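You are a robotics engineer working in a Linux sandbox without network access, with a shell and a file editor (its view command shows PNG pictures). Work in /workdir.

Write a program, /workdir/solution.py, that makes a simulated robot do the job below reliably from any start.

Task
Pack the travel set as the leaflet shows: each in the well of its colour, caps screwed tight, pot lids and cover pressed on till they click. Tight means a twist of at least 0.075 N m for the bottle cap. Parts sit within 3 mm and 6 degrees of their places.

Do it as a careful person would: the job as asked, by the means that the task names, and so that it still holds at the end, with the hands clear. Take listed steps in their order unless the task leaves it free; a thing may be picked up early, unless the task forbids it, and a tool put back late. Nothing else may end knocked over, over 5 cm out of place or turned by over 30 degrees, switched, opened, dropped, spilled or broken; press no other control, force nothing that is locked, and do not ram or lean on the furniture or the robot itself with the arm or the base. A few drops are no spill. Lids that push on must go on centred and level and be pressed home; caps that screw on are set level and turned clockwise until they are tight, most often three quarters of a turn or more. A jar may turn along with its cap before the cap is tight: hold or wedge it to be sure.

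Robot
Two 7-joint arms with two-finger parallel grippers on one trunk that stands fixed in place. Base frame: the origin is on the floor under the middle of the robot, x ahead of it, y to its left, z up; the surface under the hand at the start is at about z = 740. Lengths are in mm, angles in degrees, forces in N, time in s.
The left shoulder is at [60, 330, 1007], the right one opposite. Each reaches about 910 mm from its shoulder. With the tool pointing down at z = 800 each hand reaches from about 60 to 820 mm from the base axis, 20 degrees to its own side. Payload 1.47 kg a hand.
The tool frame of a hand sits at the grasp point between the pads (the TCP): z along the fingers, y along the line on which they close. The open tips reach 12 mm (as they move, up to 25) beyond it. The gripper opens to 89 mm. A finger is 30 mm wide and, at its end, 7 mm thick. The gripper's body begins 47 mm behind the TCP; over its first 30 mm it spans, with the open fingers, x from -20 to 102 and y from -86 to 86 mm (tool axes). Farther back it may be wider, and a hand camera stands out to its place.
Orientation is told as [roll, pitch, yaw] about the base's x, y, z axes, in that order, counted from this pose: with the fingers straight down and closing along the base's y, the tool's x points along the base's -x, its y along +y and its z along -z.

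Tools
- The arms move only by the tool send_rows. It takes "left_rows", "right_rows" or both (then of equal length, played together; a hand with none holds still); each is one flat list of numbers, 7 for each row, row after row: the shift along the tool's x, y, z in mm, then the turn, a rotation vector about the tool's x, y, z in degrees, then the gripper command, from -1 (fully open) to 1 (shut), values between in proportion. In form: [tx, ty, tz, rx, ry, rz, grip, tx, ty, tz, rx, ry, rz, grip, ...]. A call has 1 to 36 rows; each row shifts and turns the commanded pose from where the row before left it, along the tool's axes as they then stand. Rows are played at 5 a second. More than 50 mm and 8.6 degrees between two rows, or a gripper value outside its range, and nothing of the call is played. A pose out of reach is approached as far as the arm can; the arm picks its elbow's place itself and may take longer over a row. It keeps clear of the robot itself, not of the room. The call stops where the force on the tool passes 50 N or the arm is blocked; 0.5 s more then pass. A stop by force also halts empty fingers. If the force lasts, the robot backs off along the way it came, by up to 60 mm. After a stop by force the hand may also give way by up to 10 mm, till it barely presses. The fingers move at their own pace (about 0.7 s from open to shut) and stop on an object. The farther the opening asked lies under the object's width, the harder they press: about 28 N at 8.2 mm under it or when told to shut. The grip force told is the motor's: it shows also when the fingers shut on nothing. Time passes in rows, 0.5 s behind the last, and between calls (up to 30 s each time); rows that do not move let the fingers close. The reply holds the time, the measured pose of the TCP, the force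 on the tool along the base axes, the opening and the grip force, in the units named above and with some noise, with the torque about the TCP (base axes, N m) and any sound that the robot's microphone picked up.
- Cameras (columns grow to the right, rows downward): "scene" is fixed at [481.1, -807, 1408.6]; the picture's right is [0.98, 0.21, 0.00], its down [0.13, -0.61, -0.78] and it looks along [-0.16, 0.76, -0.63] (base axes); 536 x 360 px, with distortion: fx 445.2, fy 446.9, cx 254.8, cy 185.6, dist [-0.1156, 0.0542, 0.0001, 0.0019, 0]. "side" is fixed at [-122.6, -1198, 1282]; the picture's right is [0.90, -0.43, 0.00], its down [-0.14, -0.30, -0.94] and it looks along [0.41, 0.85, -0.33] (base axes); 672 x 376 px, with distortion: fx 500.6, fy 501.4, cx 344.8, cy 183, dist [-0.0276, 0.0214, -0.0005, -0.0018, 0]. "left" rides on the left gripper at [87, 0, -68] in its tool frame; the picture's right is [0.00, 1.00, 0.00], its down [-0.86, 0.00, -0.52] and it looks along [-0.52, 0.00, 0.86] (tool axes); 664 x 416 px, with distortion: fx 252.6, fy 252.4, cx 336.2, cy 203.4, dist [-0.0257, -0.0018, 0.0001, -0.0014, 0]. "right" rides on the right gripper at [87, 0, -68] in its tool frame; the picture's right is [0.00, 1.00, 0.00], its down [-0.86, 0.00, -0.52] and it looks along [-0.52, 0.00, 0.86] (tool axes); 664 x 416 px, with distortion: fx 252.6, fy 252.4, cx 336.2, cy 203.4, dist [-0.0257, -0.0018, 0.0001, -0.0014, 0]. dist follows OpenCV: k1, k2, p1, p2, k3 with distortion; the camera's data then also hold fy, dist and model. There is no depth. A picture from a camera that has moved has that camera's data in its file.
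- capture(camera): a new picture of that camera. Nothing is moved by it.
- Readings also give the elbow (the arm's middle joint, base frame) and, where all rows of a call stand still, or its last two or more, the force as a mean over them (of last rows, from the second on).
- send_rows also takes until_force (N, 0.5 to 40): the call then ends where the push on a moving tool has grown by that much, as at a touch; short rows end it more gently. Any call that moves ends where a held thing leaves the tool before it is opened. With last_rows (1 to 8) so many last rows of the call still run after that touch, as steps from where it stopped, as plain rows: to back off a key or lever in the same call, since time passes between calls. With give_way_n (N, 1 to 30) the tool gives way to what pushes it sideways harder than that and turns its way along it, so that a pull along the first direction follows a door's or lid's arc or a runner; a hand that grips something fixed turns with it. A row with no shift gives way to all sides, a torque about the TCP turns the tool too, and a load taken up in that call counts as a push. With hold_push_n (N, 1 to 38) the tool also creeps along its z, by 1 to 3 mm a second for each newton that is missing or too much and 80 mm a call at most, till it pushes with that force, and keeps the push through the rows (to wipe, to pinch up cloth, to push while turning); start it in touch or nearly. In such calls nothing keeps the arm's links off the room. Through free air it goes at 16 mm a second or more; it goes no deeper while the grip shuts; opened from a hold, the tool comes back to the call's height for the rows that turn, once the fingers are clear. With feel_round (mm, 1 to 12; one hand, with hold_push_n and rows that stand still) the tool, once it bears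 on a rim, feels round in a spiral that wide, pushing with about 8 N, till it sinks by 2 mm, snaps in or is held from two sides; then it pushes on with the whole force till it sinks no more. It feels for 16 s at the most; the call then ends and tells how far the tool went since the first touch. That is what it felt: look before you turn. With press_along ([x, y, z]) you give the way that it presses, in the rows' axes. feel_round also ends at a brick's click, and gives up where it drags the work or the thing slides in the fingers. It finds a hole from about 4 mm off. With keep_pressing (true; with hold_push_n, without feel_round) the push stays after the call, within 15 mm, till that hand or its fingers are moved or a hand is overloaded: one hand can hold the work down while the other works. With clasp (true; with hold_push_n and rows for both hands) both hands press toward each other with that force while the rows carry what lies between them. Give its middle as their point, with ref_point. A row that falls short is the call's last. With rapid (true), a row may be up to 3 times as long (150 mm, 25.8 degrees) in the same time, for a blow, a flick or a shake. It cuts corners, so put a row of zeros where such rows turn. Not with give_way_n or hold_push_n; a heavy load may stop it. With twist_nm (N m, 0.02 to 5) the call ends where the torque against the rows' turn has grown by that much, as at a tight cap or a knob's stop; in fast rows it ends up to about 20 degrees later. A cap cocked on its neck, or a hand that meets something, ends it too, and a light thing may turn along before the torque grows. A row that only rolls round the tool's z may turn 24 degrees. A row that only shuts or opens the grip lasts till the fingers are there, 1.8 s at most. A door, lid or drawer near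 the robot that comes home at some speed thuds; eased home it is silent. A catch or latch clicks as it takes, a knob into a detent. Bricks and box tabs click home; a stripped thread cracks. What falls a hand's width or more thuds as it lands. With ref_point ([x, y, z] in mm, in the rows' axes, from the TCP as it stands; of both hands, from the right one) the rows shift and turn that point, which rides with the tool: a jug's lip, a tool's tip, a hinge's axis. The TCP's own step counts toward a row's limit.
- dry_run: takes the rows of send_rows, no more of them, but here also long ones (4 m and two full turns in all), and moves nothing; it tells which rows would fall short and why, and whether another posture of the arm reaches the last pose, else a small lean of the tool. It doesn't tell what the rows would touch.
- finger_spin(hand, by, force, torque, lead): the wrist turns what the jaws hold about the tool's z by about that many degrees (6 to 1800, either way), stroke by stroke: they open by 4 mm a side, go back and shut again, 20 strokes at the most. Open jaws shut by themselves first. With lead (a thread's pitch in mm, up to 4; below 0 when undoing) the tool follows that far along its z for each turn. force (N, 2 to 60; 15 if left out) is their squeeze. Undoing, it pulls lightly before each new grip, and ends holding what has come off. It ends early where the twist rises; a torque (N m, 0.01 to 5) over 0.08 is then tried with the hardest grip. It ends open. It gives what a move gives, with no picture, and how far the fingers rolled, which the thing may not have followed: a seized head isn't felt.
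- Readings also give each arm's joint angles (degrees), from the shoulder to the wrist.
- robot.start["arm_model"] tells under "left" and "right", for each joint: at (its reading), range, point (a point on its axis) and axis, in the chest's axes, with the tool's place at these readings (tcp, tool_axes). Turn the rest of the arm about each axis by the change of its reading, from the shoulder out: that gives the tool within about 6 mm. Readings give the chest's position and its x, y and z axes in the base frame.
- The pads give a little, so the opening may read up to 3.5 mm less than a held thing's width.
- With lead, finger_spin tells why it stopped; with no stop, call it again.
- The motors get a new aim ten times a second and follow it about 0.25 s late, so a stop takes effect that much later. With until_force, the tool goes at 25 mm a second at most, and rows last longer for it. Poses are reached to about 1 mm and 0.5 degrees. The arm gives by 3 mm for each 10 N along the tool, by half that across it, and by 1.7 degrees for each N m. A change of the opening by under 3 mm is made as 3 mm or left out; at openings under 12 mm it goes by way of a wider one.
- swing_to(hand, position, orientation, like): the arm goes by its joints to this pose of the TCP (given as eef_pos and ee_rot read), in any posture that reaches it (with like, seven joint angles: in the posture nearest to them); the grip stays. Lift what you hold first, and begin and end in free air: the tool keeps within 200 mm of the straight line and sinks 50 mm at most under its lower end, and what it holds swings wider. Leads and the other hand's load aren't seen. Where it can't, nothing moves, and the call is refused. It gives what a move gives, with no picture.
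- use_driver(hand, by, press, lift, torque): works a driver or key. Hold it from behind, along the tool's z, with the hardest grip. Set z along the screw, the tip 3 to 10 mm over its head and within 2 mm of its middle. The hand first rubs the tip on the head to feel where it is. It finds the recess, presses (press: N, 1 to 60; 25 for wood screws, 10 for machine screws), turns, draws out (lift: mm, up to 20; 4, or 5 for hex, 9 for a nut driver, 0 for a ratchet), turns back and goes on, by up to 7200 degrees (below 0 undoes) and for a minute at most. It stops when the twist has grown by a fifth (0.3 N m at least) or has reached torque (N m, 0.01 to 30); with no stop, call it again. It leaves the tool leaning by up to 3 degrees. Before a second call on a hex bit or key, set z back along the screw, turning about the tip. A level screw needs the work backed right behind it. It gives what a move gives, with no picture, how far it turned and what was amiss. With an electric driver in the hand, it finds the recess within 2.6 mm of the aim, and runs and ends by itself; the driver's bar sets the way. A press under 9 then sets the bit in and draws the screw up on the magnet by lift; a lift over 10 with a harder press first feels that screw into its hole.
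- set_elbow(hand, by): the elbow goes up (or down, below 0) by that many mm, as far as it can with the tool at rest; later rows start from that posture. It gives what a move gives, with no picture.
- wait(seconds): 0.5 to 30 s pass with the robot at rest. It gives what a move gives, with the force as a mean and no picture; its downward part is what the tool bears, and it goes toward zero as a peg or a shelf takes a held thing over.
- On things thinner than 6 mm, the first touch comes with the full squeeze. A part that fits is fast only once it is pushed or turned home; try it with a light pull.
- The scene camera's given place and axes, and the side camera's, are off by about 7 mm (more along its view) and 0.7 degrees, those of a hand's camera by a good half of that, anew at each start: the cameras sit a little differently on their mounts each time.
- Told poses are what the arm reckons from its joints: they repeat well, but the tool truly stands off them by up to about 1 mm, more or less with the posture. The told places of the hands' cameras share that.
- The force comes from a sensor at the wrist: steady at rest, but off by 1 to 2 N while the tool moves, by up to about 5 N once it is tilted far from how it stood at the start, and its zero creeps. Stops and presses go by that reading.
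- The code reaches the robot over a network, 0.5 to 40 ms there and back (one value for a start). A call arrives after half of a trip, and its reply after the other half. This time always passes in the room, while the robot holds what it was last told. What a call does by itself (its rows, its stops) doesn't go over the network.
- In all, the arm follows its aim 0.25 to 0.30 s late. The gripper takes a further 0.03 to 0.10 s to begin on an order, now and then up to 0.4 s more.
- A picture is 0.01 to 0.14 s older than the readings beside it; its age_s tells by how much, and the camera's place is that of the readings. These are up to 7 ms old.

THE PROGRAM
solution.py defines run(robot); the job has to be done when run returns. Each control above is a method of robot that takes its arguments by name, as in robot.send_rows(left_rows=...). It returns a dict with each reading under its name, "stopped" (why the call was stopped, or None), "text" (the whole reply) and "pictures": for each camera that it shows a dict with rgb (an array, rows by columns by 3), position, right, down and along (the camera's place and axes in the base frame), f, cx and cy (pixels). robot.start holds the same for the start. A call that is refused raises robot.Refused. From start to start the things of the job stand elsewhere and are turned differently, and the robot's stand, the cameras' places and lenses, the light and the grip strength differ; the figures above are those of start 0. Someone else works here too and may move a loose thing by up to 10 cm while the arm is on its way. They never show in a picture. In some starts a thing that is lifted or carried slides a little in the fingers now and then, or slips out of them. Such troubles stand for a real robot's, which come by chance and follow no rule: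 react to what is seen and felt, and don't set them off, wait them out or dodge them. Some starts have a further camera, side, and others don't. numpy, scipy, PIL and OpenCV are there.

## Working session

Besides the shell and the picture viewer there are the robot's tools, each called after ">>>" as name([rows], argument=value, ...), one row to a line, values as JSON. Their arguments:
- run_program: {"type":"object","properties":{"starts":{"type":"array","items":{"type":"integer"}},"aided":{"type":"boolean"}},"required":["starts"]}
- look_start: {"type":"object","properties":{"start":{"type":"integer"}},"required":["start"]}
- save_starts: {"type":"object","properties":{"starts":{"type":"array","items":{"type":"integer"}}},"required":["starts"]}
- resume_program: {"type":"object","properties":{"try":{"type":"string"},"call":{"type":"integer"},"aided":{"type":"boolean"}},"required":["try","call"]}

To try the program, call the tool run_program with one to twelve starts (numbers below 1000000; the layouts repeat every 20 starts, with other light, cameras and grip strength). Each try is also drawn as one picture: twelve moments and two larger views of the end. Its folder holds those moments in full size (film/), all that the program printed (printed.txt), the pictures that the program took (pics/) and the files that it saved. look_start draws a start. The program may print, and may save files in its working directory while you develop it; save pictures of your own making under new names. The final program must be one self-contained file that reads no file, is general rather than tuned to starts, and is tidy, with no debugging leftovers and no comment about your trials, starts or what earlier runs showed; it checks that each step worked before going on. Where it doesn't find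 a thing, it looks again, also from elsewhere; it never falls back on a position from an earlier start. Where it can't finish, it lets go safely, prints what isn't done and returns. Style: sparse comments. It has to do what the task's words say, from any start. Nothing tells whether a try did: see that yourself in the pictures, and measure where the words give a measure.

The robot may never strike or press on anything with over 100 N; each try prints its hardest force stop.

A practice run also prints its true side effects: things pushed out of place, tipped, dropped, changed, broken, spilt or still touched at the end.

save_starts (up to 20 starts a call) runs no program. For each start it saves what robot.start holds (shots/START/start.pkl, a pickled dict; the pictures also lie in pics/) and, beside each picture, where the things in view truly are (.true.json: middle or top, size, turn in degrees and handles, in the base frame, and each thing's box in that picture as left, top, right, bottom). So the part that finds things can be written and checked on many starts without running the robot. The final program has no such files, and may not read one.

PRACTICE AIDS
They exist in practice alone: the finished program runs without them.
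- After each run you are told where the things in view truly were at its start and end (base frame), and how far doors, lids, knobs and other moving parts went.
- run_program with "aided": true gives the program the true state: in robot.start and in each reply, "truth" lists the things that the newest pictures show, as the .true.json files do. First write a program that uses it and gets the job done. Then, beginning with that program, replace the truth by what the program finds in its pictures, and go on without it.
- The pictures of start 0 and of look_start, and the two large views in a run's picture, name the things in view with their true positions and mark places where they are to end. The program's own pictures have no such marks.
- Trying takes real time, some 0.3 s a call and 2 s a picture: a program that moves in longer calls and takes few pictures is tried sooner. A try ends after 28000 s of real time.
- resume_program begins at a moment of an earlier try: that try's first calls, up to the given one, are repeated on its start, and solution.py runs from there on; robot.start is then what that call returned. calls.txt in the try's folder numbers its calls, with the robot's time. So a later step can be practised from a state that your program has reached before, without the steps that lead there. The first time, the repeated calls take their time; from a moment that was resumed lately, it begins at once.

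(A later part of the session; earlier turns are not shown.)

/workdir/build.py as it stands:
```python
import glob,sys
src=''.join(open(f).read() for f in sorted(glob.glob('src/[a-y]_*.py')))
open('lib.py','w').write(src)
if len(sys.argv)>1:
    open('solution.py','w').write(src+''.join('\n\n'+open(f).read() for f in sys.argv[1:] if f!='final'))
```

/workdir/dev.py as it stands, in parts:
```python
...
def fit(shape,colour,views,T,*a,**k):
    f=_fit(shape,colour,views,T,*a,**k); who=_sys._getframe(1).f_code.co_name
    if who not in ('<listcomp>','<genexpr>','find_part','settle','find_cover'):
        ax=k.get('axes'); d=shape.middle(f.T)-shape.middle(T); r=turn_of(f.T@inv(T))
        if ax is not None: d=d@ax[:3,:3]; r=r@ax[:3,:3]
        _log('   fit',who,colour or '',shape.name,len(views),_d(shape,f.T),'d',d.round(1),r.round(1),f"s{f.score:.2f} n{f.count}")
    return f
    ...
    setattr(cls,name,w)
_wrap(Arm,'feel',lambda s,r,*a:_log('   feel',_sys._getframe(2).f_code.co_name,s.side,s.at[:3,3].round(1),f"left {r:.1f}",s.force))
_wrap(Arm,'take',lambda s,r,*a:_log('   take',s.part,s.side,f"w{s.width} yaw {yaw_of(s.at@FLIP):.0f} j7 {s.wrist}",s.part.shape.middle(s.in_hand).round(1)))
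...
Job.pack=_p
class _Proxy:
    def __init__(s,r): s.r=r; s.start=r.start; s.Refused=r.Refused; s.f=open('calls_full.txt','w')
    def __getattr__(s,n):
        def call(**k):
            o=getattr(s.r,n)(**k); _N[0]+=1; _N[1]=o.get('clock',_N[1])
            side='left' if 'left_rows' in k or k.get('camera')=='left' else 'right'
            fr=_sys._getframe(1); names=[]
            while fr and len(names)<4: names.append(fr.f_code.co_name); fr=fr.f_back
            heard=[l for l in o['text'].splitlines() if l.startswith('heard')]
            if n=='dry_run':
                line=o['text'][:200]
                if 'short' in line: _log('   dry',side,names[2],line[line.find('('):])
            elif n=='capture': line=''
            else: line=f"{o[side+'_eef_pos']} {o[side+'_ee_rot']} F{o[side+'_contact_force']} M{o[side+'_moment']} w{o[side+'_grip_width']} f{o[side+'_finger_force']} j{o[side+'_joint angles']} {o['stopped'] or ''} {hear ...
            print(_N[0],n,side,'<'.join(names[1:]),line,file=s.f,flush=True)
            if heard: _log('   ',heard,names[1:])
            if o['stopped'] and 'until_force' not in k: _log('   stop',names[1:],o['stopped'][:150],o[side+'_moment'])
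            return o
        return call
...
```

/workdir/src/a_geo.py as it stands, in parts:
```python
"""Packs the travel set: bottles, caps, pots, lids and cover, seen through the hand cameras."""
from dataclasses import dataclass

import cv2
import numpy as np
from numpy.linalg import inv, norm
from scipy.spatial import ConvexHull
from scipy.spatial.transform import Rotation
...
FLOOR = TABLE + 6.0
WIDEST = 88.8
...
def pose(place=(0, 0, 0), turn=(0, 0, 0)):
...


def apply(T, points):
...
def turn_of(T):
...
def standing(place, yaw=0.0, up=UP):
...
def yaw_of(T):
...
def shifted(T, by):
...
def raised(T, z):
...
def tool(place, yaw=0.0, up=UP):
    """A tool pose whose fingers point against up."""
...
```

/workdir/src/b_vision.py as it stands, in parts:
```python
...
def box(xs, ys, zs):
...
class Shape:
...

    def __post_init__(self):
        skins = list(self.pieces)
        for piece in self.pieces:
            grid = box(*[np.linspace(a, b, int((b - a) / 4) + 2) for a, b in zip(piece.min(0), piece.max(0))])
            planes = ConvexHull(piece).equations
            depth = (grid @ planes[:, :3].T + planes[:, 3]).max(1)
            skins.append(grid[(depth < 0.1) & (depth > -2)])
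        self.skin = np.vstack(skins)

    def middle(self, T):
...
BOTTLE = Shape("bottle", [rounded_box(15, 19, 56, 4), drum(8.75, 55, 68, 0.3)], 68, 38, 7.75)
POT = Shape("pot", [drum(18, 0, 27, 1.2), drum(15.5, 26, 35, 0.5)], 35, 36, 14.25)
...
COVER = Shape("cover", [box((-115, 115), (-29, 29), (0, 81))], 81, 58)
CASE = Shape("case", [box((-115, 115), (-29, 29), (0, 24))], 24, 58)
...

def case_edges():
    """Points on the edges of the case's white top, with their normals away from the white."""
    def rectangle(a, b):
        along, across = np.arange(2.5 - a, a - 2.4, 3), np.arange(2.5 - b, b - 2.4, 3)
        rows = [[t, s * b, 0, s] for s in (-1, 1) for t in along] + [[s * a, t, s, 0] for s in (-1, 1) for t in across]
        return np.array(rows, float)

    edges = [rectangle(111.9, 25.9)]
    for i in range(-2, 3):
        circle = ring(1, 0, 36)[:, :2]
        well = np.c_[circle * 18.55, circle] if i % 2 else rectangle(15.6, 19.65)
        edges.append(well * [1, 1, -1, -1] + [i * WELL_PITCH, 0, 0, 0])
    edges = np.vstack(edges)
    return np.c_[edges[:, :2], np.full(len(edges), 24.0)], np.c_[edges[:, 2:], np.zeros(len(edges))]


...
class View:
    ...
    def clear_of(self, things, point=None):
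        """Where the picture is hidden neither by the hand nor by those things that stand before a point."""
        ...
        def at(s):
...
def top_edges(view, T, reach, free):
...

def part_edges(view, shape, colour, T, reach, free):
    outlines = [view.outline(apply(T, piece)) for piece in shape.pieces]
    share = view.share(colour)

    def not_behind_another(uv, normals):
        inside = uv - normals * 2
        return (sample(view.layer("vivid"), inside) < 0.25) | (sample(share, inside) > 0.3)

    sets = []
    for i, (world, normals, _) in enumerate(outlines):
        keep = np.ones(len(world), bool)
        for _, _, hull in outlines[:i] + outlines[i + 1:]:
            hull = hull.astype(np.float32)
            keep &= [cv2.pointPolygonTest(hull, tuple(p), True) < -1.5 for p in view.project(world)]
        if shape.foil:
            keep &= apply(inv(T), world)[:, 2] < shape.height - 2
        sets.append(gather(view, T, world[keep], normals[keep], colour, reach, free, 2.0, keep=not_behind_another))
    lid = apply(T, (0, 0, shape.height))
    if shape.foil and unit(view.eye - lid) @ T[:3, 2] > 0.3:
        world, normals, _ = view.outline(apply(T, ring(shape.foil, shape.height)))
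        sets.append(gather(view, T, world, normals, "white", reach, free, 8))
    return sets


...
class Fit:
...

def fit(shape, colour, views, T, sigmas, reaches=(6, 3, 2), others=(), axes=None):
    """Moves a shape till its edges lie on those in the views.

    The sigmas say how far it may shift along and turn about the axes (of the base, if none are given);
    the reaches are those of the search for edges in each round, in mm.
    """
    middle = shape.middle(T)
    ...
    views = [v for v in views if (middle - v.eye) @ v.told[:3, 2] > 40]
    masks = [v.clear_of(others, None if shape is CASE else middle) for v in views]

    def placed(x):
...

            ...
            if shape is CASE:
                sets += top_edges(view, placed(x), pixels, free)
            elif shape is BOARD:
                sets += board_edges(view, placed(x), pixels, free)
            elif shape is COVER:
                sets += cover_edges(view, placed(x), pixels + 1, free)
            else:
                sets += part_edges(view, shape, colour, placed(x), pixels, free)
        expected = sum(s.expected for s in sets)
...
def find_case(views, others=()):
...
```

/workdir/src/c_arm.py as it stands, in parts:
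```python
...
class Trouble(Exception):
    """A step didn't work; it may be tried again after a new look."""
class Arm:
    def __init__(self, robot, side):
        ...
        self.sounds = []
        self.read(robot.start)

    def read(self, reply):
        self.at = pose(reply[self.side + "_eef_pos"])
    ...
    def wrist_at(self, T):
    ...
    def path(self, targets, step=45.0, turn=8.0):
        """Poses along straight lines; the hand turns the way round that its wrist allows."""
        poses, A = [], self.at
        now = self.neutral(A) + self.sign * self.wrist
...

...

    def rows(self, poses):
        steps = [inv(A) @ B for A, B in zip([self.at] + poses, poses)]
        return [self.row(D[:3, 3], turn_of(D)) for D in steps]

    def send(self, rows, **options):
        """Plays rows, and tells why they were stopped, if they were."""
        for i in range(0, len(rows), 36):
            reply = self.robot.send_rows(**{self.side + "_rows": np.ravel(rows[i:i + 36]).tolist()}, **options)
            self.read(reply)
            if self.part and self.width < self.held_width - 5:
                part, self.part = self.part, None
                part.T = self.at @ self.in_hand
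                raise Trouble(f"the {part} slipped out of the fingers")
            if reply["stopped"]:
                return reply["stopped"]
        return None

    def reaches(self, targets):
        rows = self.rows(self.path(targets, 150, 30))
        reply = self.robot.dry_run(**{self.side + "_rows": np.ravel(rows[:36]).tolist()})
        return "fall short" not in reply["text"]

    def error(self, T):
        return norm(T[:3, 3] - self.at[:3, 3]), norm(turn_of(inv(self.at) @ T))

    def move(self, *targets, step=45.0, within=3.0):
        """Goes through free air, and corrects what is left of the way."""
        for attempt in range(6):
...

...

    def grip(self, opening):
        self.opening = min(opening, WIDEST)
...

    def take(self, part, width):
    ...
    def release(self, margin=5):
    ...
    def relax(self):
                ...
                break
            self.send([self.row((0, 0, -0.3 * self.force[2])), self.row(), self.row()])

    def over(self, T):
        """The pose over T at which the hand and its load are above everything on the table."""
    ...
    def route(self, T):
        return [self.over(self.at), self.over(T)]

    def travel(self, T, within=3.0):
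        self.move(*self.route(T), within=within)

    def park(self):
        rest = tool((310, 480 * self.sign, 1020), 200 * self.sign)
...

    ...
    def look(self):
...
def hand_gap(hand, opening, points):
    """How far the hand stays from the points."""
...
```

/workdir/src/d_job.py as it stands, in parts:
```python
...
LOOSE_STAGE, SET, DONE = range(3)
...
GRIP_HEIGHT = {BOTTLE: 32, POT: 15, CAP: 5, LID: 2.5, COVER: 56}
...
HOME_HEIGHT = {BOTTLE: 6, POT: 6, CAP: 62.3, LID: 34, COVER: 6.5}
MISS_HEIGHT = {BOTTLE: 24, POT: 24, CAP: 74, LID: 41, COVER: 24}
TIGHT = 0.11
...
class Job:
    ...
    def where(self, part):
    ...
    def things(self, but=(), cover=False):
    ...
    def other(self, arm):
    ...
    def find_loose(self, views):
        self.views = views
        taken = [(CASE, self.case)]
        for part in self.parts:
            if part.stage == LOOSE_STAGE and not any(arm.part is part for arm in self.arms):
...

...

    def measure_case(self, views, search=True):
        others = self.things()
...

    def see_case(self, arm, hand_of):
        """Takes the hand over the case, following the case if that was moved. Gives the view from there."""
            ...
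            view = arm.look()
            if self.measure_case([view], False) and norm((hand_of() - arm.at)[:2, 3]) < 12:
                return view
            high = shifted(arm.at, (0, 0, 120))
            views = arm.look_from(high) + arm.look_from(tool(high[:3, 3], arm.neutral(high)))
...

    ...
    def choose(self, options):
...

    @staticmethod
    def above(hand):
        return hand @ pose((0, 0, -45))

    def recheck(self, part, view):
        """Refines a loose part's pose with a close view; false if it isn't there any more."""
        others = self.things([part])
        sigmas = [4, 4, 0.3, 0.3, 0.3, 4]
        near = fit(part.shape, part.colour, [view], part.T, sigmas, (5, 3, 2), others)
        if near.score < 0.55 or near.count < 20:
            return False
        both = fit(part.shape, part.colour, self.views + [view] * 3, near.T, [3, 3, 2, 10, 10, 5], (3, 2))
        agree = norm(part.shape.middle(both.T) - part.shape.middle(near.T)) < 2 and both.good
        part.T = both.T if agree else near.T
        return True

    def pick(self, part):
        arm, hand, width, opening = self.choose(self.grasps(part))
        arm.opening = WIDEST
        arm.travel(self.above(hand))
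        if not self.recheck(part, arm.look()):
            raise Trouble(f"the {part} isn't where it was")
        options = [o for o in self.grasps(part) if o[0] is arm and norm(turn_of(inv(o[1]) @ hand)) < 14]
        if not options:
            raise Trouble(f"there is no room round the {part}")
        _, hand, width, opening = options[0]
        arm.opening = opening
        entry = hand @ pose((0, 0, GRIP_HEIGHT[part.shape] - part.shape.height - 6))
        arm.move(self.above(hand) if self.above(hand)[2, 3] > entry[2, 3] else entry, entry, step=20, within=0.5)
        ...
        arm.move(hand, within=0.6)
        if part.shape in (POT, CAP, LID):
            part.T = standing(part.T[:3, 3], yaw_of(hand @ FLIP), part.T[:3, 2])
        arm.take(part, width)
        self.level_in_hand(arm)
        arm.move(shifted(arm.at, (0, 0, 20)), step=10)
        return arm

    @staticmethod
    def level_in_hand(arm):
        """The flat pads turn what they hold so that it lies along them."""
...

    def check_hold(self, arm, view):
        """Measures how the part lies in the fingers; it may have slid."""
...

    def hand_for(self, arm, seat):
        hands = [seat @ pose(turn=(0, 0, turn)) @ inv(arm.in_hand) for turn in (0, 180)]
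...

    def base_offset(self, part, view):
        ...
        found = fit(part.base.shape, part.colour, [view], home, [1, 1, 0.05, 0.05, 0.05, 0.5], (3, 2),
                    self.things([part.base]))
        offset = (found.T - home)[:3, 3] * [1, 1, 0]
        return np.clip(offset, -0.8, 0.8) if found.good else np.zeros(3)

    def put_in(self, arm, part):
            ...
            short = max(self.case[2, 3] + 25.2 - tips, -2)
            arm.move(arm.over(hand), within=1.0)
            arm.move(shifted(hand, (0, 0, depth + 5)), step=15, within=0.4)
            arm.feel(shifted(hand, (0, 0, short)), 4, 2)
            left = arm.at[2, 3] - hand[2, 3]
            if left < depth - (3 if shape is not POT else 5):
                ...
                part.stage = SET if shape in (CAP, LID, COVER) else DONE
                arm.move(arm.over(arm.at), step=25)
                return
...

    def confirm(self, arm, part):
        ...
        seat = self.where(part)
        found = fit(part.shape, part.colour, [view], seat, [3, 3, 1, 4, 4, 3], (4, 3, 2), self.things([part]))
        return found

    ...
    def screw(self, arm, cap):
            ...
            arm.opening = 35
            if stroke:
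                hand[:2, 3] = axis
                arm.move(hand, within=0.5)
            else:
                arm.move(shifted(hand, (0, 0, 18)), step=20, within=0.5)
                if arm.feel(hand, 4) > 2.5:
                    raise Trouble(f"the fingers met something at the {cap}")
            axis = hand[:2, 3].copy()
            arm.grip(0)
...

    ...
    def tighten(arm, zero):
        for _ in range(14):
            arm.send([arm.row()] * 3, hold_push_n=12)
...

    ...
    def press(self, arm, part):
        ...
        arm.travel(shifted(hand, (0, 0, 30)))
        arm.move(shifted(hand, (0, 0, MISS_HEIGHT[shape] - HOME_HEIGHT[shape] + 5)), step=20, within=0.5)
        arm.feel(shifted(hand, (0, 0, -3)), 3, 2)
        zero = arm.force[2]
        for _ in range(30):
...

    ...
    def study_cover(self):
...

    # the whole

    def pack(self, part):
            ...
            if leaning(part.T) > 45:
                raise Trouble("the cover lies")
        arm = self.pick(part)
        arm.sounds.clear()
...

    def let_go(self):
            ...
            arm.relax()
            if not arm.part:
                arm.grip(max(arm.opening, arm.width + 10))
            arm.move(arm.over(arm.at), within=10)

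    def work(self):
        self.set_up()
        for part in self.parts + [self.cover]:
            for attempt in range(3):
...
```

View /workdir/pics/a.png

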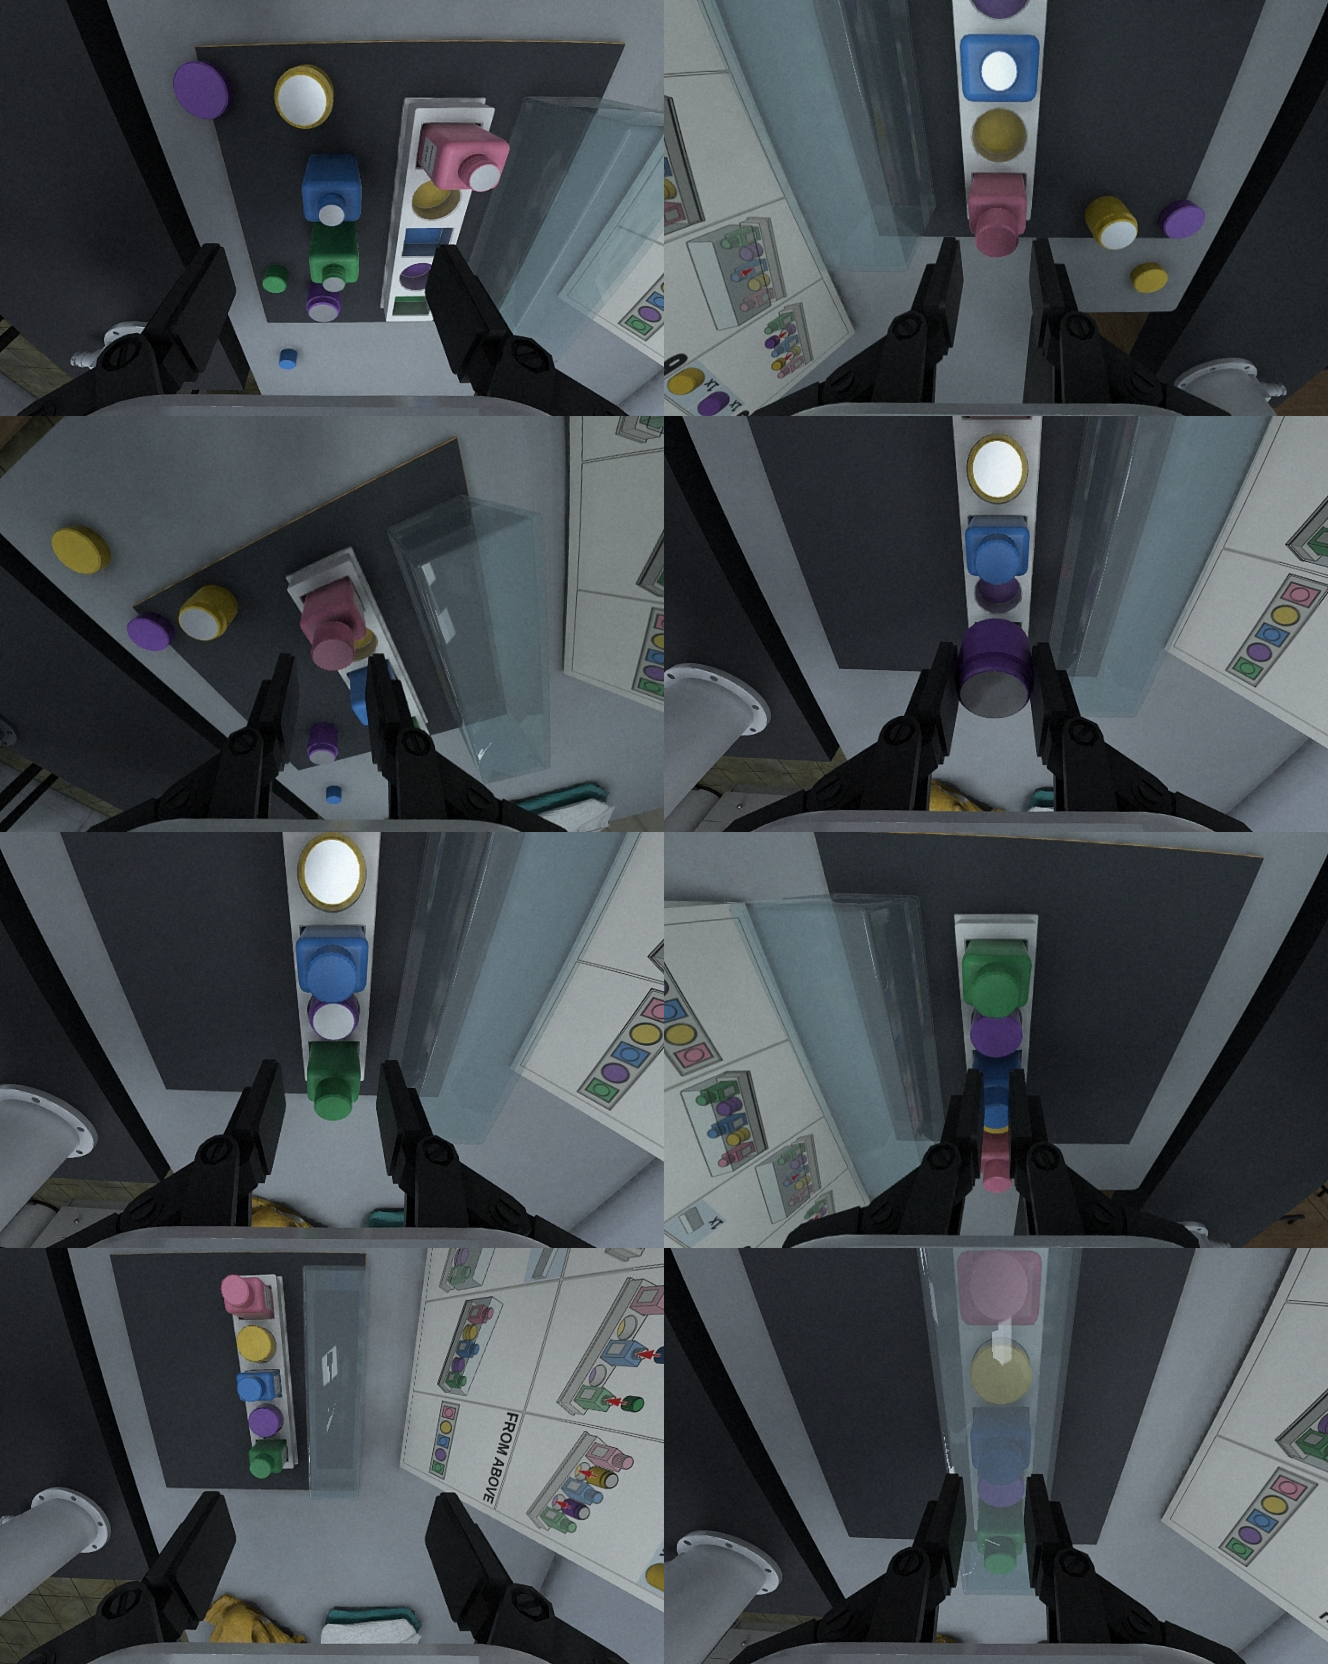

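```bash
cd /workdir && python - <<'E'
import re
def sub(s,a,b,n=1):
    assert s.count(a)>=1,a
    return s.replace(a,b) if n==0 else s.replace(a,b,n)
def between(s,a,b,new):
    i=s.index(a); j=s.index(b,i); return s[:i]+new+s[j:]
p='src/a_geo.py'; s=open(p).read()
s=sub(s,"from dataclasses import dataclass\n","from dataclasses import dataclass\nfrom functools import cached_property\n")
open(p,'w').write(s)

p='src/b_vision.py'; s=open(p).read()
s=sub(s,"    def __post_init__(self):\n        skins","    @cached_property\n    def skin(self):\n        skins")
s=sub(s,"        self.skin = np.vstack(skins)","        return np.vstack(skins)")
s=sub(s,"def part_edges(view, shape, colour, T, reach, free):","def part_edges(view, shape, colour, T, reach, free, sunk=0):")
s=sub(s,'''        if shape.foil:
            keep &= apply(inv(T), world)[:, 2] < shape.height - 2
''','''        heights = apply(inv(T), world)[:, 2]
        keep &= (heights > sunk - 1) & (heights < shape.height + (-2 if shape.foil else 1))
''')
s=sub(s,"def fit(shape, colour, views, T, sigmas, reaches=(6, 3, 2), others=(), axes=None):","def fit(shape, colour, views, T, sigmas, reaches=(6, 3, 2), others=(), axes=None, riders=(), sunk=0):")
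s=sub(s,'''    the reaches are those of the search for edges in each round, in mm.
''','''    the reaches are those of the search for edges in each round, in mm. Riders are parts that stand in
    the case; sunk is how much of a part is hidden in its well.
''')
s=sub(s,'''    masks = [v.clear_of(others, None if shape is CASE else middle) for v in views]
''','''    carried = [(s, T @ R) for s, _, R in riders]
    masks = [v.clear_of([*others, *carried], None if shape is CASE else middle) for v in views]
    rider_masks = {v: [v.clear_of([*others, *carried[:i], *carried[i + 1:]], s.middle(R))
                       for i, (s, R) in enumerate(carried)] for v in views}
''')
s=sub(s,'''                sets += top_edges(view, placed(x), pixels, free)
''','''                sets += top_edges(view, placed(x), pixels, free)
                for (rider, hue, R), mask in zip(riders, rider_masks[view]):
                    for edges in part_edges(view, rider, hue, placed(x) @ R, pixels, mask, 22):
                        edges.points = apply(R, edges.points)
                        sets.append(edges)
''')
s=sub(s,"sets += part_edges(view, shape, colour, placed(x), pixels, free)","sets += part_edges(view, shape, colour, placed(x), pixels, free, sunk)")
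s=sub(s,'''def case_edges():''','''def stacked(base, top, height):
    pieces = base.pieces + [piece + (0, 0, height) for piece in top.pieces]
    return Shape(base.name, pieces, height + top.height, base.width)


def case_edges():''')
open(p,'w').write(s)

p='src/c_arm.py'; s=open(p).read()
s=sub(s,"        self.read(robot.start)\n","        self.read(robot.start)\n        self.aim = self.at\n")
s=sub(s,"poses, A = [], self.at","poses, A = [], self.aim")
s=between(s,"    def rows(self, poses):","    def error(self",'''    def rows(self, poses):
        steps = [inv(A) @ B for A, B in zip([self.aim] + poses, poses)]
        return [self.row(D[:3, 3], turn_of(D)) for D in steps]

    def send(self, rows, **options):
        """Plays rows, and tells why they were stopped, if they were."""
        for i in range(0, len(rows), 36):
            reply = self.robot.send_rows(**{self.side + "_rows": np.ravel(rows[i:i + 36]).tolist()}, **options)
            self.read(reply)
            for row in rows[i:i + 36]:
                self.aim = self.aim @ pose(row[:3], row[3:6])
            if reply["stopped"]:
                self.aim = self.at
            if self.part and (self.width < self.held_width - 5 or "left the tool" in (reply["stopped"] or "")):
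                part, self.part = self.part, None
                part.T = self.at @ self.in_hand
                raise Trouble(f"the {part} slipped out of the fingers")
            if reply["stopped"]:
                return reply["stopped"]
        return None

    def reaches(self, targets):
        rows = self.rows(self.path(targets, 150, 30))
        reply = self.robot.dry_run(**{self.side + "_rows": np.ravel(rows[:36]).tolist()})
        return "fall short" not in reply["text"]

''')
s=between(s,"    def move(self","    def grip(self",'''    def move(self, *targets, step=45.0, within=2.0):
        """Goes through free air."""
        for _ in range(3):
            stopped = self.send(self.rows(self.path(targets, step)) + [self.row()])
            targets = targets[-1:]
            shift, turn = self.error(targets[0])
            if shift > 2 or turn > 1:
                self.aim = self.at
            if shift < within and turn < 0.6 * within:
                return
            if stopped and norm(self.force) > 5:
                raise Trouble(f"the {self.side} arm was stopped on its way")
        if shift > within + 2 or turn > within + 1:
            raise Trouble(f"the {self.side} arm can't reach its place")

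    def feel(self, T, free, beyond=0.0, force=4.0):
        """Comes down on T along the fingers, with care over the last free mm, and goes on till it touches.

        The joints have some play, so the aim is corrected on the way. Tells how much of the way was left.
        """
        bias = np.zeros(3)
        for height in (free + 10, free + 6, free + 3, free):
            self.send(self.rows(self.path([shifted(T @ pose((0, 0, -height)), bias)], 25)) + [self.row()])
            off = apply(inv(T), self.at[:3, 3])
            if norm(off[:2]) > 4 or off[2] < -height - 4:
                raise Trouble(f"the {self.side} arm was stopped on its way")
            if norm(off[:2]) > 0.3:
                bias -= 0.6 * T[:3, :2] @ off[:2]
        self.send(self.rows(self.path([shifted(T @ pose((0, 0, beyond)), bias)], 2.5)), until_force=force)
        return -apply(inv(T), self.at[:3, 3])[2]

''')
s=sub(s,"self.send([self.row((0, 0, -0.3 * self.force[2])), self.row(), self.row()])\n","self.send([self.row((0, 0, -0.4 * self.force[2] - 0.3)), self.row(), self.row()])\n        self.aim = self.at\n")
s=sub(s,"        return [self.over(self.at), self.over(T)]","        return [self.over(self.aim), self.over(T)]")
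s=sub(s,"def travel(self, T, within=3.0):","def travel(self, T, within=2.0):")
s=sub(s,"    def park(self):",'''    def rise(self):
        self.move(self.over(self.aim), step=25, within=5)

    def park(self):''')
open(p,'w').write(s)

p='src/d_job.py'; s=open(p).read()
s=between(s,"    def measure_case(","    def see_case",'''    def packed(self):
        """What stands in each filled well, as one shape, with its colour and its pose in the case."""
        stacks = {}
        for part in self.parts:
            if part.stage != LOOSE_STAGE:
                base = inv(self.case) @ self.where(part.base or part)
                height = self.where(part)[2, 3] - (self.case @ base)[2, 3]
                shape = stacked(part.base.shape, part.shape, height) if part.base else part.shape
                stacks[part.well] = (shape, part.colour, base)
        return list(stacks.values())

    def measure_case(self, views, search=True):
        others = self.things([p for p in self.parts if p.stage != LOOSE_STAGE])
        fits = [fit(CASE, None, views, self.case, [5, 5, 0.03, 0.01, 0.01, 3], reaches, others, riders=self.packed())
                for reaches in ((2.5, 2, 1.5), (8, 5, 3, 1.5))]
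        found = max(fits, key=lambda f: f.score)
        if not found.good and search:
            found = find_case(views)
            flipped = found.T @ pose(turn=(0, 0, 180))
            known, self.case = self.case, min((found.T, flipped), key=lambda T: between(T[:3, 0], self.case[:3, 0]))
            if self.measure_case(views, False):
                return True
            self.case = known
            return False
        if found.good:
            self.case = raised(found.T, FLOOR)
        return found.good

''')
s=sub(s,"if self.measure_case([view], False) and norm((hand_of() - arm.at)[:2, 3]) < 12:\n                return view\n","if self.measure_case([view], False):\n                return view\n")
s=between(s,"        entry = hand @ pose(","        if part.shape in (POT",'''        if arm.feel(hand, part.shape.height - GRIP_HEIGHT[part.shape] + 4) > 2.5:
            raise Trouble(f"the fingers met something at the {part}")
''')
s=sub(s,'''        self.level_in_hand(arm)
        arm.move(shifted(arm.at, (0, 0, 20)), step=10)
''','''        self.level_in_hand(arm)
        self.learn_hold(arm)
        arm.move(shifted(arm.aim, (0, 0, 20)), step=10)
''')
s=between(s,"    def check_hold(","    def hand_for",'''    @staticmethod
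    def learn_hold(arm):
        """Notes how the part appears in the fingers before it is lifted."""
        part = arm.part
        found = fit(part.shape, part.colour, [arm.look()], arm.at @ arm.in_hand, [3, 0.15, 2, 0.1, 0.3, 0.1],
                    (3, 2, 1), axes=arm.at)
        arm.seen_in_hand = inv(arm.at) @ found.T if found.good else arm.in_hand
        if norm(part.shape.middle(arm.seen_in_hand) - part.shape.middle(arm.in_hand)) > 3:
            arm.in_hand = arm.seen_in_hand

    @staticmethod
    def check_hold(arm, view):
        """Measures how the part lies in the fingers; it may have slid."""
        part, seen = arm.part, arm.at @ arm.seen_in_hand
        found = fit(part.shape, part.colour, [view], seen, [3, 0.15, 2, 0.1, 0.3, 0.1], (2, 1, 1), axes=arm.at)
        if found.score > 0.75 and norm(found.T[:3, 3] - seen[:3, 3]) < 1.2:
            return True
        starts = [shifted(seen, arm.at[:3, :3] @ (x, 0, z)) for x, z in ((0, 0), (6, 0), (-6, 0), (0, 6), (0, -6))]
        free = max((fit(part.shape, part.colour, [view], T, [8, 0.15, 8, 0.1, 12, 0.1], (8, 5, 3, 2, 1), axes=arm.at)
                    for T in starts), key=lambda f: f.score)
        found = free if free.score > found.score + 0.08 else found
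        if found.score > 0.5:
            moved = inv(arm.at) @ found.T @ inv(arm.seen_in_hand)
            arm.in_hand, arm.seen_in_hand = moved @ arm.in_hand, moved @ arm.seen_in_hand
        return found.score > 0.5

''')
s=sub(s,"self.things([part.base]))\n        offset","self.things([part.base]), sunk=22)\n        offset")
s=between(s,"            arm.move(arm.over(hand), within=1.0)","            left = arm.at",'''            arm.move(arm.over(hand))
            arm.feel(hand, depth + 4, -short)
''')
s=sub(s,"arm.move(arm.over(arm.at), step=25)","arm.rise()",0)
s=sub(s,"arm.move(arm.over(arm.at), within=10)","arm.rise()")
s=sub(s,"seat, [3, 3, 1, 4, 4, 3], (4, 3, 2), self.things([part]))","seat, [3, 3, 1, 4, 4, 3], (4, 3, 2), self.things([part]),\n                    sunk=22 if part.shape in (BOTTLE, POT) else 0)")
s=between(s,"            if stroke:\n","            axis = hand","""            if stroke:
                hand[:2, 3] = axis
                arm.move(hand)
            elif arm.feel(hand, 15) > 2.5:
                raise Trouble(f"the fingers met something at the {cap}")
""")
s=between(s,"        for _ in range(14):","    @staticmethod\n    def hand_at",'''        slack = 0
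        while slack < 5 and -arm.sign * arm.wrist < 160:
            twist = arm.moment[2] - zero
            slack = slack + 1 if twist < 0.035 else 0
            arm.send([arm.row(turn=(0, 0, 1.5 if twist > 0.06 else 4))] + [arm.row()] * 3, hold_push_n=12)
            if arm.moment[2] - zero > TIGHT:
                arm.send([arm.row()] * 3, hold_push_n=12)
                if arm.moment[2] - zero > TIGHT - 0.01:
                    return True
        return False

''')
s=between(s,"        arm.move(shifted(hand, (0, 0, MISS_HEIGHT","        zero = arm.force",'''        arm.feel(hand, MISS_HEIGHT[shape] - HOME_HEIGHT[shape] + 3, 3, 3)
''')
s=sub(s,"        self.views = views\n        self.cover.T = closed","        self.views = views\n        self.measure_case(views)\n        self.cover.T = closed")
s=sub(s,'''    # the whole
''','''    def free_spot(self, part, yaw):
        """An upright pose on the board, well away from the other things."""
        points = cKDTree(self.obstacles(part)[:, :2])
        outline = part.shape.skin[part.shape.skin[:, 2] < 5][::3]
        best, least = None, np.inf
        for spot in apply(self.board, box(np.arange(-130, 131, 10), np.arange(-130, 131, 10), (6,))):
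            T = standing(spot, yaw)
            foot = apply(T, outline)
            room = points.query(foot[:, :2])[0].min()
            edge = (np.array([150, 145]) - abs(apply(inv(self.board), foot)[:, :2])).min()
            cost = -min(room, 45) - 3 * min(edge, 10) + norm(spot[:2] - (370, self.board[1, 3])) / 20
            if cost < least:
                best, least = T, cost
        return best

    def set_aside(self, arm):
        """Stands what the hand holds on a free spot."""
        part = arm.part
        hand = self.hand_for(arm, self.free_spot(part, yaw_of(self.board)))
        self.other(arm).park()
        arm.travel(hand)
        self.check_hold(arm, arm.look())
        hand = self.hand_for(arm, self.free_spot(part, yaw_of(self.board)))
        arm.feel(hand, 12, 8)
        arm.release()
        arm.rise()

    def hand_over_cover(self):
        """Turns the cover by a quarter: one hand lifts it by its sides, the other takes it by what is to be up."""
        cover, T = self.cover, self.cover.T
        obstacles, options = self.obstacles(cover), []
        for arm in self.arms:
            heading = np.degrees(np.arctan2(T[1, 2], T[0, 2])) - 90 * arm.sign
            hand = tool(COVER.middle(T) + (0, 0, 26), heading) @ pose((60, 0, 0))
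            if hand_gap(hand, WIDEST, obstacles) > 0:
                options.append((arm, hand))
        giver, hand = self.choose(sorted(options, key=lambda o: abs(o[0].wrist_at(o[1]))))
        taker = self.other(giver)
        giver.opening = WIDEST
        giver.travel(self.above(hand))
        if not self.recheck(cover, giver.look()) or norm(COVER.middle(cover.T) - COVER.middle(T)) > 3:
            raise Trouble("the cover isn't where it was")
        if giver.feel(hand, 24) > 4:
            raise Trouble("the fingers met something at the cover")
        giver.take(cover, 81)
        meeting = np.array([400.0, -20.0, 930.0])
        slant = pose(turn=(-45 * giver.sign, 0, 0))
        offer = shifted(slant @ tool((0, 0, 0), 180), meeting) @ pose((60, 0, -26))
        giver.move(shifted(giver.aim, (0, 0, 30)), step=10)
        giver.move(raised(giver.aim, 940), tool(meeting + (60, 0, 10), 180), offer)
        fetch = shifted(inv(slant) @ tool((0, 0, 0), 180), meeting) @ pose((0, 0, -37))
        taker.opening = 78
        taker.move(tool((400, 260 * taker.sign, 1040), 180), fetch @ pose((0, 0, -90)))
        cover.T = giver.at @ giver.in_hand
        if taker.feel(fetch, 30) > 6:
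            raise Trouble("the fingers met something at the cover")
        taker.take(cover, 58)
        self.level_in_hand(taker)
        giver.release(20)
        giver.move(giver.aim @ pose((0, 0, -75)), step=15)
        giver.move(tool((400, 280 * giver.sign, 1020), 180))
        taker.move(tool(meeting + (0, 0, 30), 180))
        taker.seen_in_hand = taker.in_hand
        self.set_aside(taker)

    # the whole
''')
s=sub(s,'''                raise Trouble("the cover lies")
''','''                self.hand_over_cover()
                self.study_cover()
''')
s=sub(s,'''            if not arm.part:
                arm.grip(max(arm.opening, arm.width + 10))
            arm.rise()
''','''            if not arm.part:
                arm.grip(max(arm.opening, arm.width + 10))
            arm.rise()
        for arm in self.arms:
            if arm.part:
                self.set_aside(arm)
''')
open(p,'w').write(s)
p='src/a_geo.py'; s=open(p).read()
s=sub(s,"import ConvexHull","import ConvexHull, cKDTree"); open(p,'w').write(s)
p='dev.py'; s=open(p).read()
s=sub(s,"    if who not in ('<listcomp>','<genexpr>','find_part','settle','find_cover'):","    if who in ('<listcomp>','<genexpr>'): who=_sys._getframe(2).f_code.co_name\n    if who not in ('find_part','settle','find_cover'):")
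s=sub(s,"f\"left {r:.1f}\",s.force))","f\"left {r:.1f}\",'off',apply(inv(a[0]),s.at[:3,3])[:2].round(1),s.force))")
s=s.replace("class _Proxy:",'''import pickle as _pk
_look=Arm.look; _JOB=[]; _ji=Job.__init__
def _j(self,r): _JOB.append(self); _ji(self,r)
Job.__init__=_j
_LK=open('looks.pkl','wb')
def _lk(self):
    v=_look(self); J=_JOB[0]
    _pk.dump(dict(call=_N[0],side=self.side,told=v.told,hand=self.at,width=self.width,mount=self.camera.mount,white=self.camera.white,case=J.case,board=J.board,
      parts=[(p.shape.name,p.colour,p.well,p.T,p.stage) for p in J.parts+[J.cover]],held=str(self.part),in_hand=self.in_hand,seen=getattr(self,'seen_in_hand',None),who=_sys._getframe(1).f_code.co_name),_LK); _LK.flush()
    return v
Arm.look=_lk
class _Proxy:''')
open(p,'w').write(s)
E
python build.py dev.py && python -c "import solution"; rm -f log.txt looks.pkl
cat > lg.sh <<'E'
#!/bin/bash
# lg.sh run [pattern]
grep -E "${2:-TROUBLE|END|dry|stop}" runs/$1/log.txt | sed 's/  */ /g; s/\[ /[/g; s/ \]/]/g' | cut -c1-${3:-150}
E
chmod +x lg.sh
```

```text
(no output)
```

>>> run_program(starts=[2,5,13,17])

```text
start 2: the program ran to its end; ended at 705 s after 483 calls; force stops 0; side effects: none; picture: runs/015_start2/film.png
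truly, at the start (base frame, mm): travel case middle [403.0, 35.0, 758.0], turned -90.0 degrees; travel bottle middle [279.0, -18.0, 780.0], turned -57.0 degrees; cream pot middle [234.0, 233.0, 757.0], turned 177.0 degrees; travel bottle middle [323.0, 95.0, 780.0], turned -90.0 degrees; cream pot middle [421.0, -199.0, 757.0], turned -25.0 degrees; travel bottle middle [323.0, 35.0, 780.0], turned -90.0 degrees; bottle cap middle [263.0, -157.0, 748.0], turned -79.0 degrees; pot lid middle [234.0, 82.0, 752.0], turned 159.0 degrees; bottle cap middle [260.0, -85.0, 754.0], turned -90.0 degrees; pot lid middle [459.0, 270.0, 746.0], turned 178.0 degrees; bottle cap middle [285.0, 247.0, 748.0], turned -67.0 degrees; case cover middle [497.0, 80.0, 775.0], turned 84.0 degrees; black work board middle [378.0, 35.0, 743.0], turned -90.0 degrees; travel leaflet middle [696.0, 13.0, 873.0], turned -88.0 degrees
truly, at the end (base frame, mm): travel case middle [404.0, 36.0, 758.0], turned -91.0 degrees; travel bottle middle [406.0, 122.0, 786.0], turned -93.0 degrees; cream pot middle [234.0, 233.0, 757.0], turned 177.0 degrees; travel bottle middle [404.0, 36.0, 786.0], turned -93.0 degrees; cream pot middle [421.0, -199.0, 757.0], turned -25.0 degrees; travel bottle middle [401.0, -50.0, 786.0], turned -94.0 degrees; bottle cap middle [406.0, 122.0, 817.0], turned -23.0 degrees; pot lid middle [235.0, 83.0, 752.0], turned 159.0 degrees; bottle cap middle [404.0, 36.0, 817.0], turned -54.0 degrees; pot lid middle [459.0, 270.0, 746.0], turned 178.0 degrees; bottle cap middle [401.0, -50.0, 817.0], turned -139.0 degrees; case cover middle [498.0, 81.0, 775.0], turned 84.0 degrees; yellow t-shirt middle [332.0, -452.0, 763.0], its own corners (two of the hem, then the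 upper outer ends) [[243.0, -472.0, 742.0], [313.0, -531.0, 755.0], [387.0, -540.0, 751.0], [297.0, -351.0, 741.0]], the middle of its top edge [439.0, -485.0, 754.0], 24% lying open; folded white t-shirt middle [568.0, -464.0, 770.0], turned -89.0 degrees; folded teal t-shirt middle [574.0, -458.0, 750.0], turned -91.0 degrees
the fingers met something at the yellow pot
the fingers met something at the yellow pot
the fingers met something at the yellow pot
Not done: gave up on the yellow pot

start 5: the program ran to its end; ended at 285 s after 228 calls; force stops 0; side effects: none; picture: runs/015_start5/film.png
truly, at the start (base frame, mm): travel case middle [453.0, -115.0, 758.0], turned -90.0 degrees; travel bottle middle [358.0, -330.0, 774.0], turned 98.0 degrees; cream pot middle [342.0, 96.0, 757.0], turned -135.0 degrees; travel bottle middle [377.0, -179.0, 780.0], turned -139.0 degrees; cream pot middle [477.0, -367.0, 757.0], turned 154.0 degrees; travel bottle middle [373.0, -115.0, 780.0], turned -90.0 degrees; bottle cap middle [369.0, 19.0, 754.0], turned -35.0 degrees; pot lid middle [301.0, -155.0, 752.0], turned 151.0 degrees; bottle cap middle [284.0, -245.0, 754.0], turned -117.0 degrees; pot lid middle [310.0, -55.0, 752.0], turned -90.0 degrees; bottle cap middle [381.0, -43.0, 754.0], turned -61.0 degrees; case cover middle [565.0, -161.0, 775.0], turned -83.0 degrees; black work board middle [428.0, -115.0, 743.0], turned -90.0 degrees; travel leaflet middle [749.0, -176.0, 873.0], turned -86.0 degrees; yellow t-shirt middle [382.0, -602.0, 763.0], its own corners (two of the hem, then the upper outer ends) [[293.0, -622.0, 742.0], [363.0, -681.0, 755.0], [437.0, -690.0, 751.0], [347.0, -501.0, 741.0]], the middle of its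 top edge [489.0, -635.0, 754.0], 24% lying open; folded white t-shirt middle [618.0, -614.0, 770.0], turned -89.0 degrees
truly, at the end (base frame, mm): travel case middle [454.0, -114.0, 758.0], turned -90.0 degrees; travel bottle middle [455.0, -28.0, 786.0], turned 90.0 degrees; cream pot middle [342.0, 96.0, 757.0], turned -135.0 degrees; travel bottle middle [454.0, -114.0, 786.0], turned -90.0 degrees; cream pot middle [477.0, -367.0, 757.0], turned 154.0 degrees; travel bottle middle [455.0, -201.0, 786.0], turned -91.0 degrees; bottle cap middle [455.0, 54.0, 752.0], turned 99.0 degrees; pot lid middle [301.0, -155.0, 752.0], turned 151.0 degrees; bottle cap middle [284.0, -245.0, 754.0], turned -117.0 degrees; pot lid middle [310.0, -55.0, 752.0], turned -90.0 degrees; bottle cap middle [381.0, -43.0, 754.0], turned -61.0 degrees; case cover middle [565.0, -161.0, 775.0], turned -83.0 degrees; yellow t-shirt middle [382.0, -602.0, 763.0], its own corners (two of the hem, then the upper outer ends) [[293.0, -622.0, 742.0], [363.0, -681.0, 755.0], [437.0, -690.0, 751.0], [347.0, -501.0, 741.0]], the middle of its top edge [489.0, -635.0, 754.0], 24% lying open; folded white t-shirt middle [618.0, -614.0, 770.0], turned -89.0 degrees; folded teal t-shirt middle [624.0, -609.0, 750.0], turned -91.0 degrees
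the fingers missed the pink cap
the pink cap isn't where it was
the pink cap isn't where it was
Not done: gave up on the pink cap

start 13: the program ran to its end; ended at 875 s after 657 calls; force stops 0; side effects: none; picture: runs/015_start13/film.png
truly, at the start (base frame, mm): travel case middle [447.0, -9.0, 758.0], turned -90.0 degrees; travel bottle middle [345.0, -249.0, 774.0], turned -141.0 degrees; cream pot middle [331.0, 199.0, 757.0], turned -168.0 degrees; travel bottle middle [366.0, 50.0, 780.0], turned -90.0 degrees; cream pot middle [416.0, -171.0, 761.0], turned -162.0 degrees; travel bottle middle [371.0, -35.0, 780.0], turned -14.0 degrees; bottle cap middle [272.0, 48.0, 753.0], turned 84.0 degrees; pot lid middle [329.0, 108.0, 752.0], turned -102.0 degrees; bottle cap middle [272.0, -116.0, 753.0], turned -42.0 degrees; pot lid middle [451.0, 191.0, 746.0], turned -121.0 degrees; bottle cap middle [304.0, -70.0, 754.0], turned -90.0 degrees; case cover middle [534.0, -9.0, 786.0], turned -90.0 degrees; black work board middle [422.0, -10.0, 743.0], turned -90.0 degrees; travel leaflet middle [725.0, -131.0, 873.0], turned -103.0 degrees; yellow t-shirt middle [382.0, -502.0, 763.0], its own corners (two of the hem, then the upper outer ends) [[293.0, -522.0, 742.0], [363.0, -581.0, 755.0], [437.0, -590.0, 751.0], [347.0, -401.0, 741.0]], the middle of its top edge [489.0, -535.0, 754.0], 24% lying open
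truly, at the end (base frame, mm): travel case middle [448.0, -2.0, 758.0], turned -90.0 degrees; travel bottle middle [448.0, 84.0, 786.0], turned -90.0 degrees; cream pot middle [448.0, 41.0, 769.0], turned 129.0 degrees; travel bottle middle [448.0, -2.0, 786.0], turned -92.0 degrees; cream pot middle [447.0, -45.0, 769.0], turned -100.0 degrees; travel bottle middle [448.0, -88.0, 786.0], turned -92.0 degrees; bottle cap middle [448.0, 84.0, 817.0], turned -3.0 degrees; pot lid middle [448.0, 41.0, 786.0], turned -143.0 degrees; bottle cap middle [448.0, -2.0, 817.0], turned 34.0 degrees; pot lid middle [447.0, -45.0, 786.0], turned 162.0 degrees; bottle cap middle [448.0, -88.0, 817.0], turned -44.0 degrees; case cover middle [448.0, -2.0, 792.0], turned -90.0 degrees; yellow t-shirt middle [382.0, -502.0, 763.0], its own corners (two of the hem, then the upper outer ends) [[293.0, -522.0, 742.0], [363.0, -581.0, 755.0], [437.0, -590.0, 751.0], [347.0, -401.0, 741.0]], the middle of its top edge [489.0, -535.0, 754.0], 24% lying open; folded white t-shirt middle [618.0, -514.0, 770.0], turned -89.0 degrees; folded teal t-shirt middle [624.0, -508.0, 750.0], turned -91.0 degrees

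start 17: the program ran to its end; ended at 872 s after 636 calls; force stops 0; side effects: none; picture: runs/015_start17/film.png
truly, at the start (base frame, mm): travel case middle [403.0, -115.0, 758.0], turned -90.0 degrees; travel bottle middle [274.0, -347.0, 774.0], turned 146.0 degrees; cream pot middle [366.0, 50.0, 761.0], turned 124.0 degrees; travel bottle middle [323.0, -55.0, 780.0], turned -90.0 degrees; cream pot middle [355.0, -326.0, 757.0], turned -138.0 degrees; travel bottle middle [323.0, -115.0, 780.0], turned -90.0 degrees; bottle cap middle [450.0, 42.0, 753.0], turned -175.0 degrees; pot lid middle [260.0, -115.0, 752.0], turned -90.0 degrees; bottle cap middle [248.0, -193.0, 754.0], turned -113.0 degrees; pot lid middle [274.0, 82.0, 746.0], turned -65.0 degrees; bottle cap middle [228.0, -54.0, 753.0], turned -110.0 degrees; case cover middle [490.0, -115.0, 786.0], turned -90.0 degrees; black work board middle [378.0, -115.0, 743.0], turned -90.0 degrees; travel leaflet middle [707.0, -59.0, 873.0], turned -109.0 degrees
truly, at the end (base frame, mm): travel case middle [407.0, -110.0, 758.0], turned -91.0 degrees; travel bottle middle [408.0, -24.0, 786.0], turned -93.0 degrees; cream pot middle [407.0, -67.0, 769.0], turned 60.0 degrees; travel bottle middle [407.0, -110.0, 786.0], turned -93.0 degrees; cream pot middle [407.0, -152.0, 769.0], turned -46.0 degrees; travel bottle middle [406.0, -196.0, 786.0], turned -93.0 degrees; bottle cap middle [408.0, -24.0, 817.0], turned 168.0 degrees; pot lid middle [407.0, -67.0, 786.0], turned -12.0 degrees; bottle cap middle [407.0, -110.0, 817.0], turned -62.0 degrees; pot lid middle [274.0, 82.0, 746.0], turned -65.0 degrees; bottle cap middle [406.0, -196.0, 817.0], turned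 -16.0 degrees; case cover middle [492.0, -114.0, 786.0], turned -90.0 degrees; yellow t-shirt middle [332.0, -602.0, 763.0], its own corners (two of the hem, then the upper outer ends) [[243.0, -622.0, 742.0], [313.0, -681.0, 755.0], [388.0, -690.0, 751.0], [297.0, -501.0, 741.0]], the middle of its top edge [439.0, -635.0, 754.0], 24% lying open; folded white t-shirt middle [568.0, -614.0, 770.0], turned -89.0 degrees; folded teal t-shirt middle [575.0, -608.0, 750.0], turned -91.0 degrees
the yellow pot isn't where it was
the yellow lid doesn't go in
the yellow lid doesn't click
no hand can get at it
Not done: gave up on the yellow lid
```

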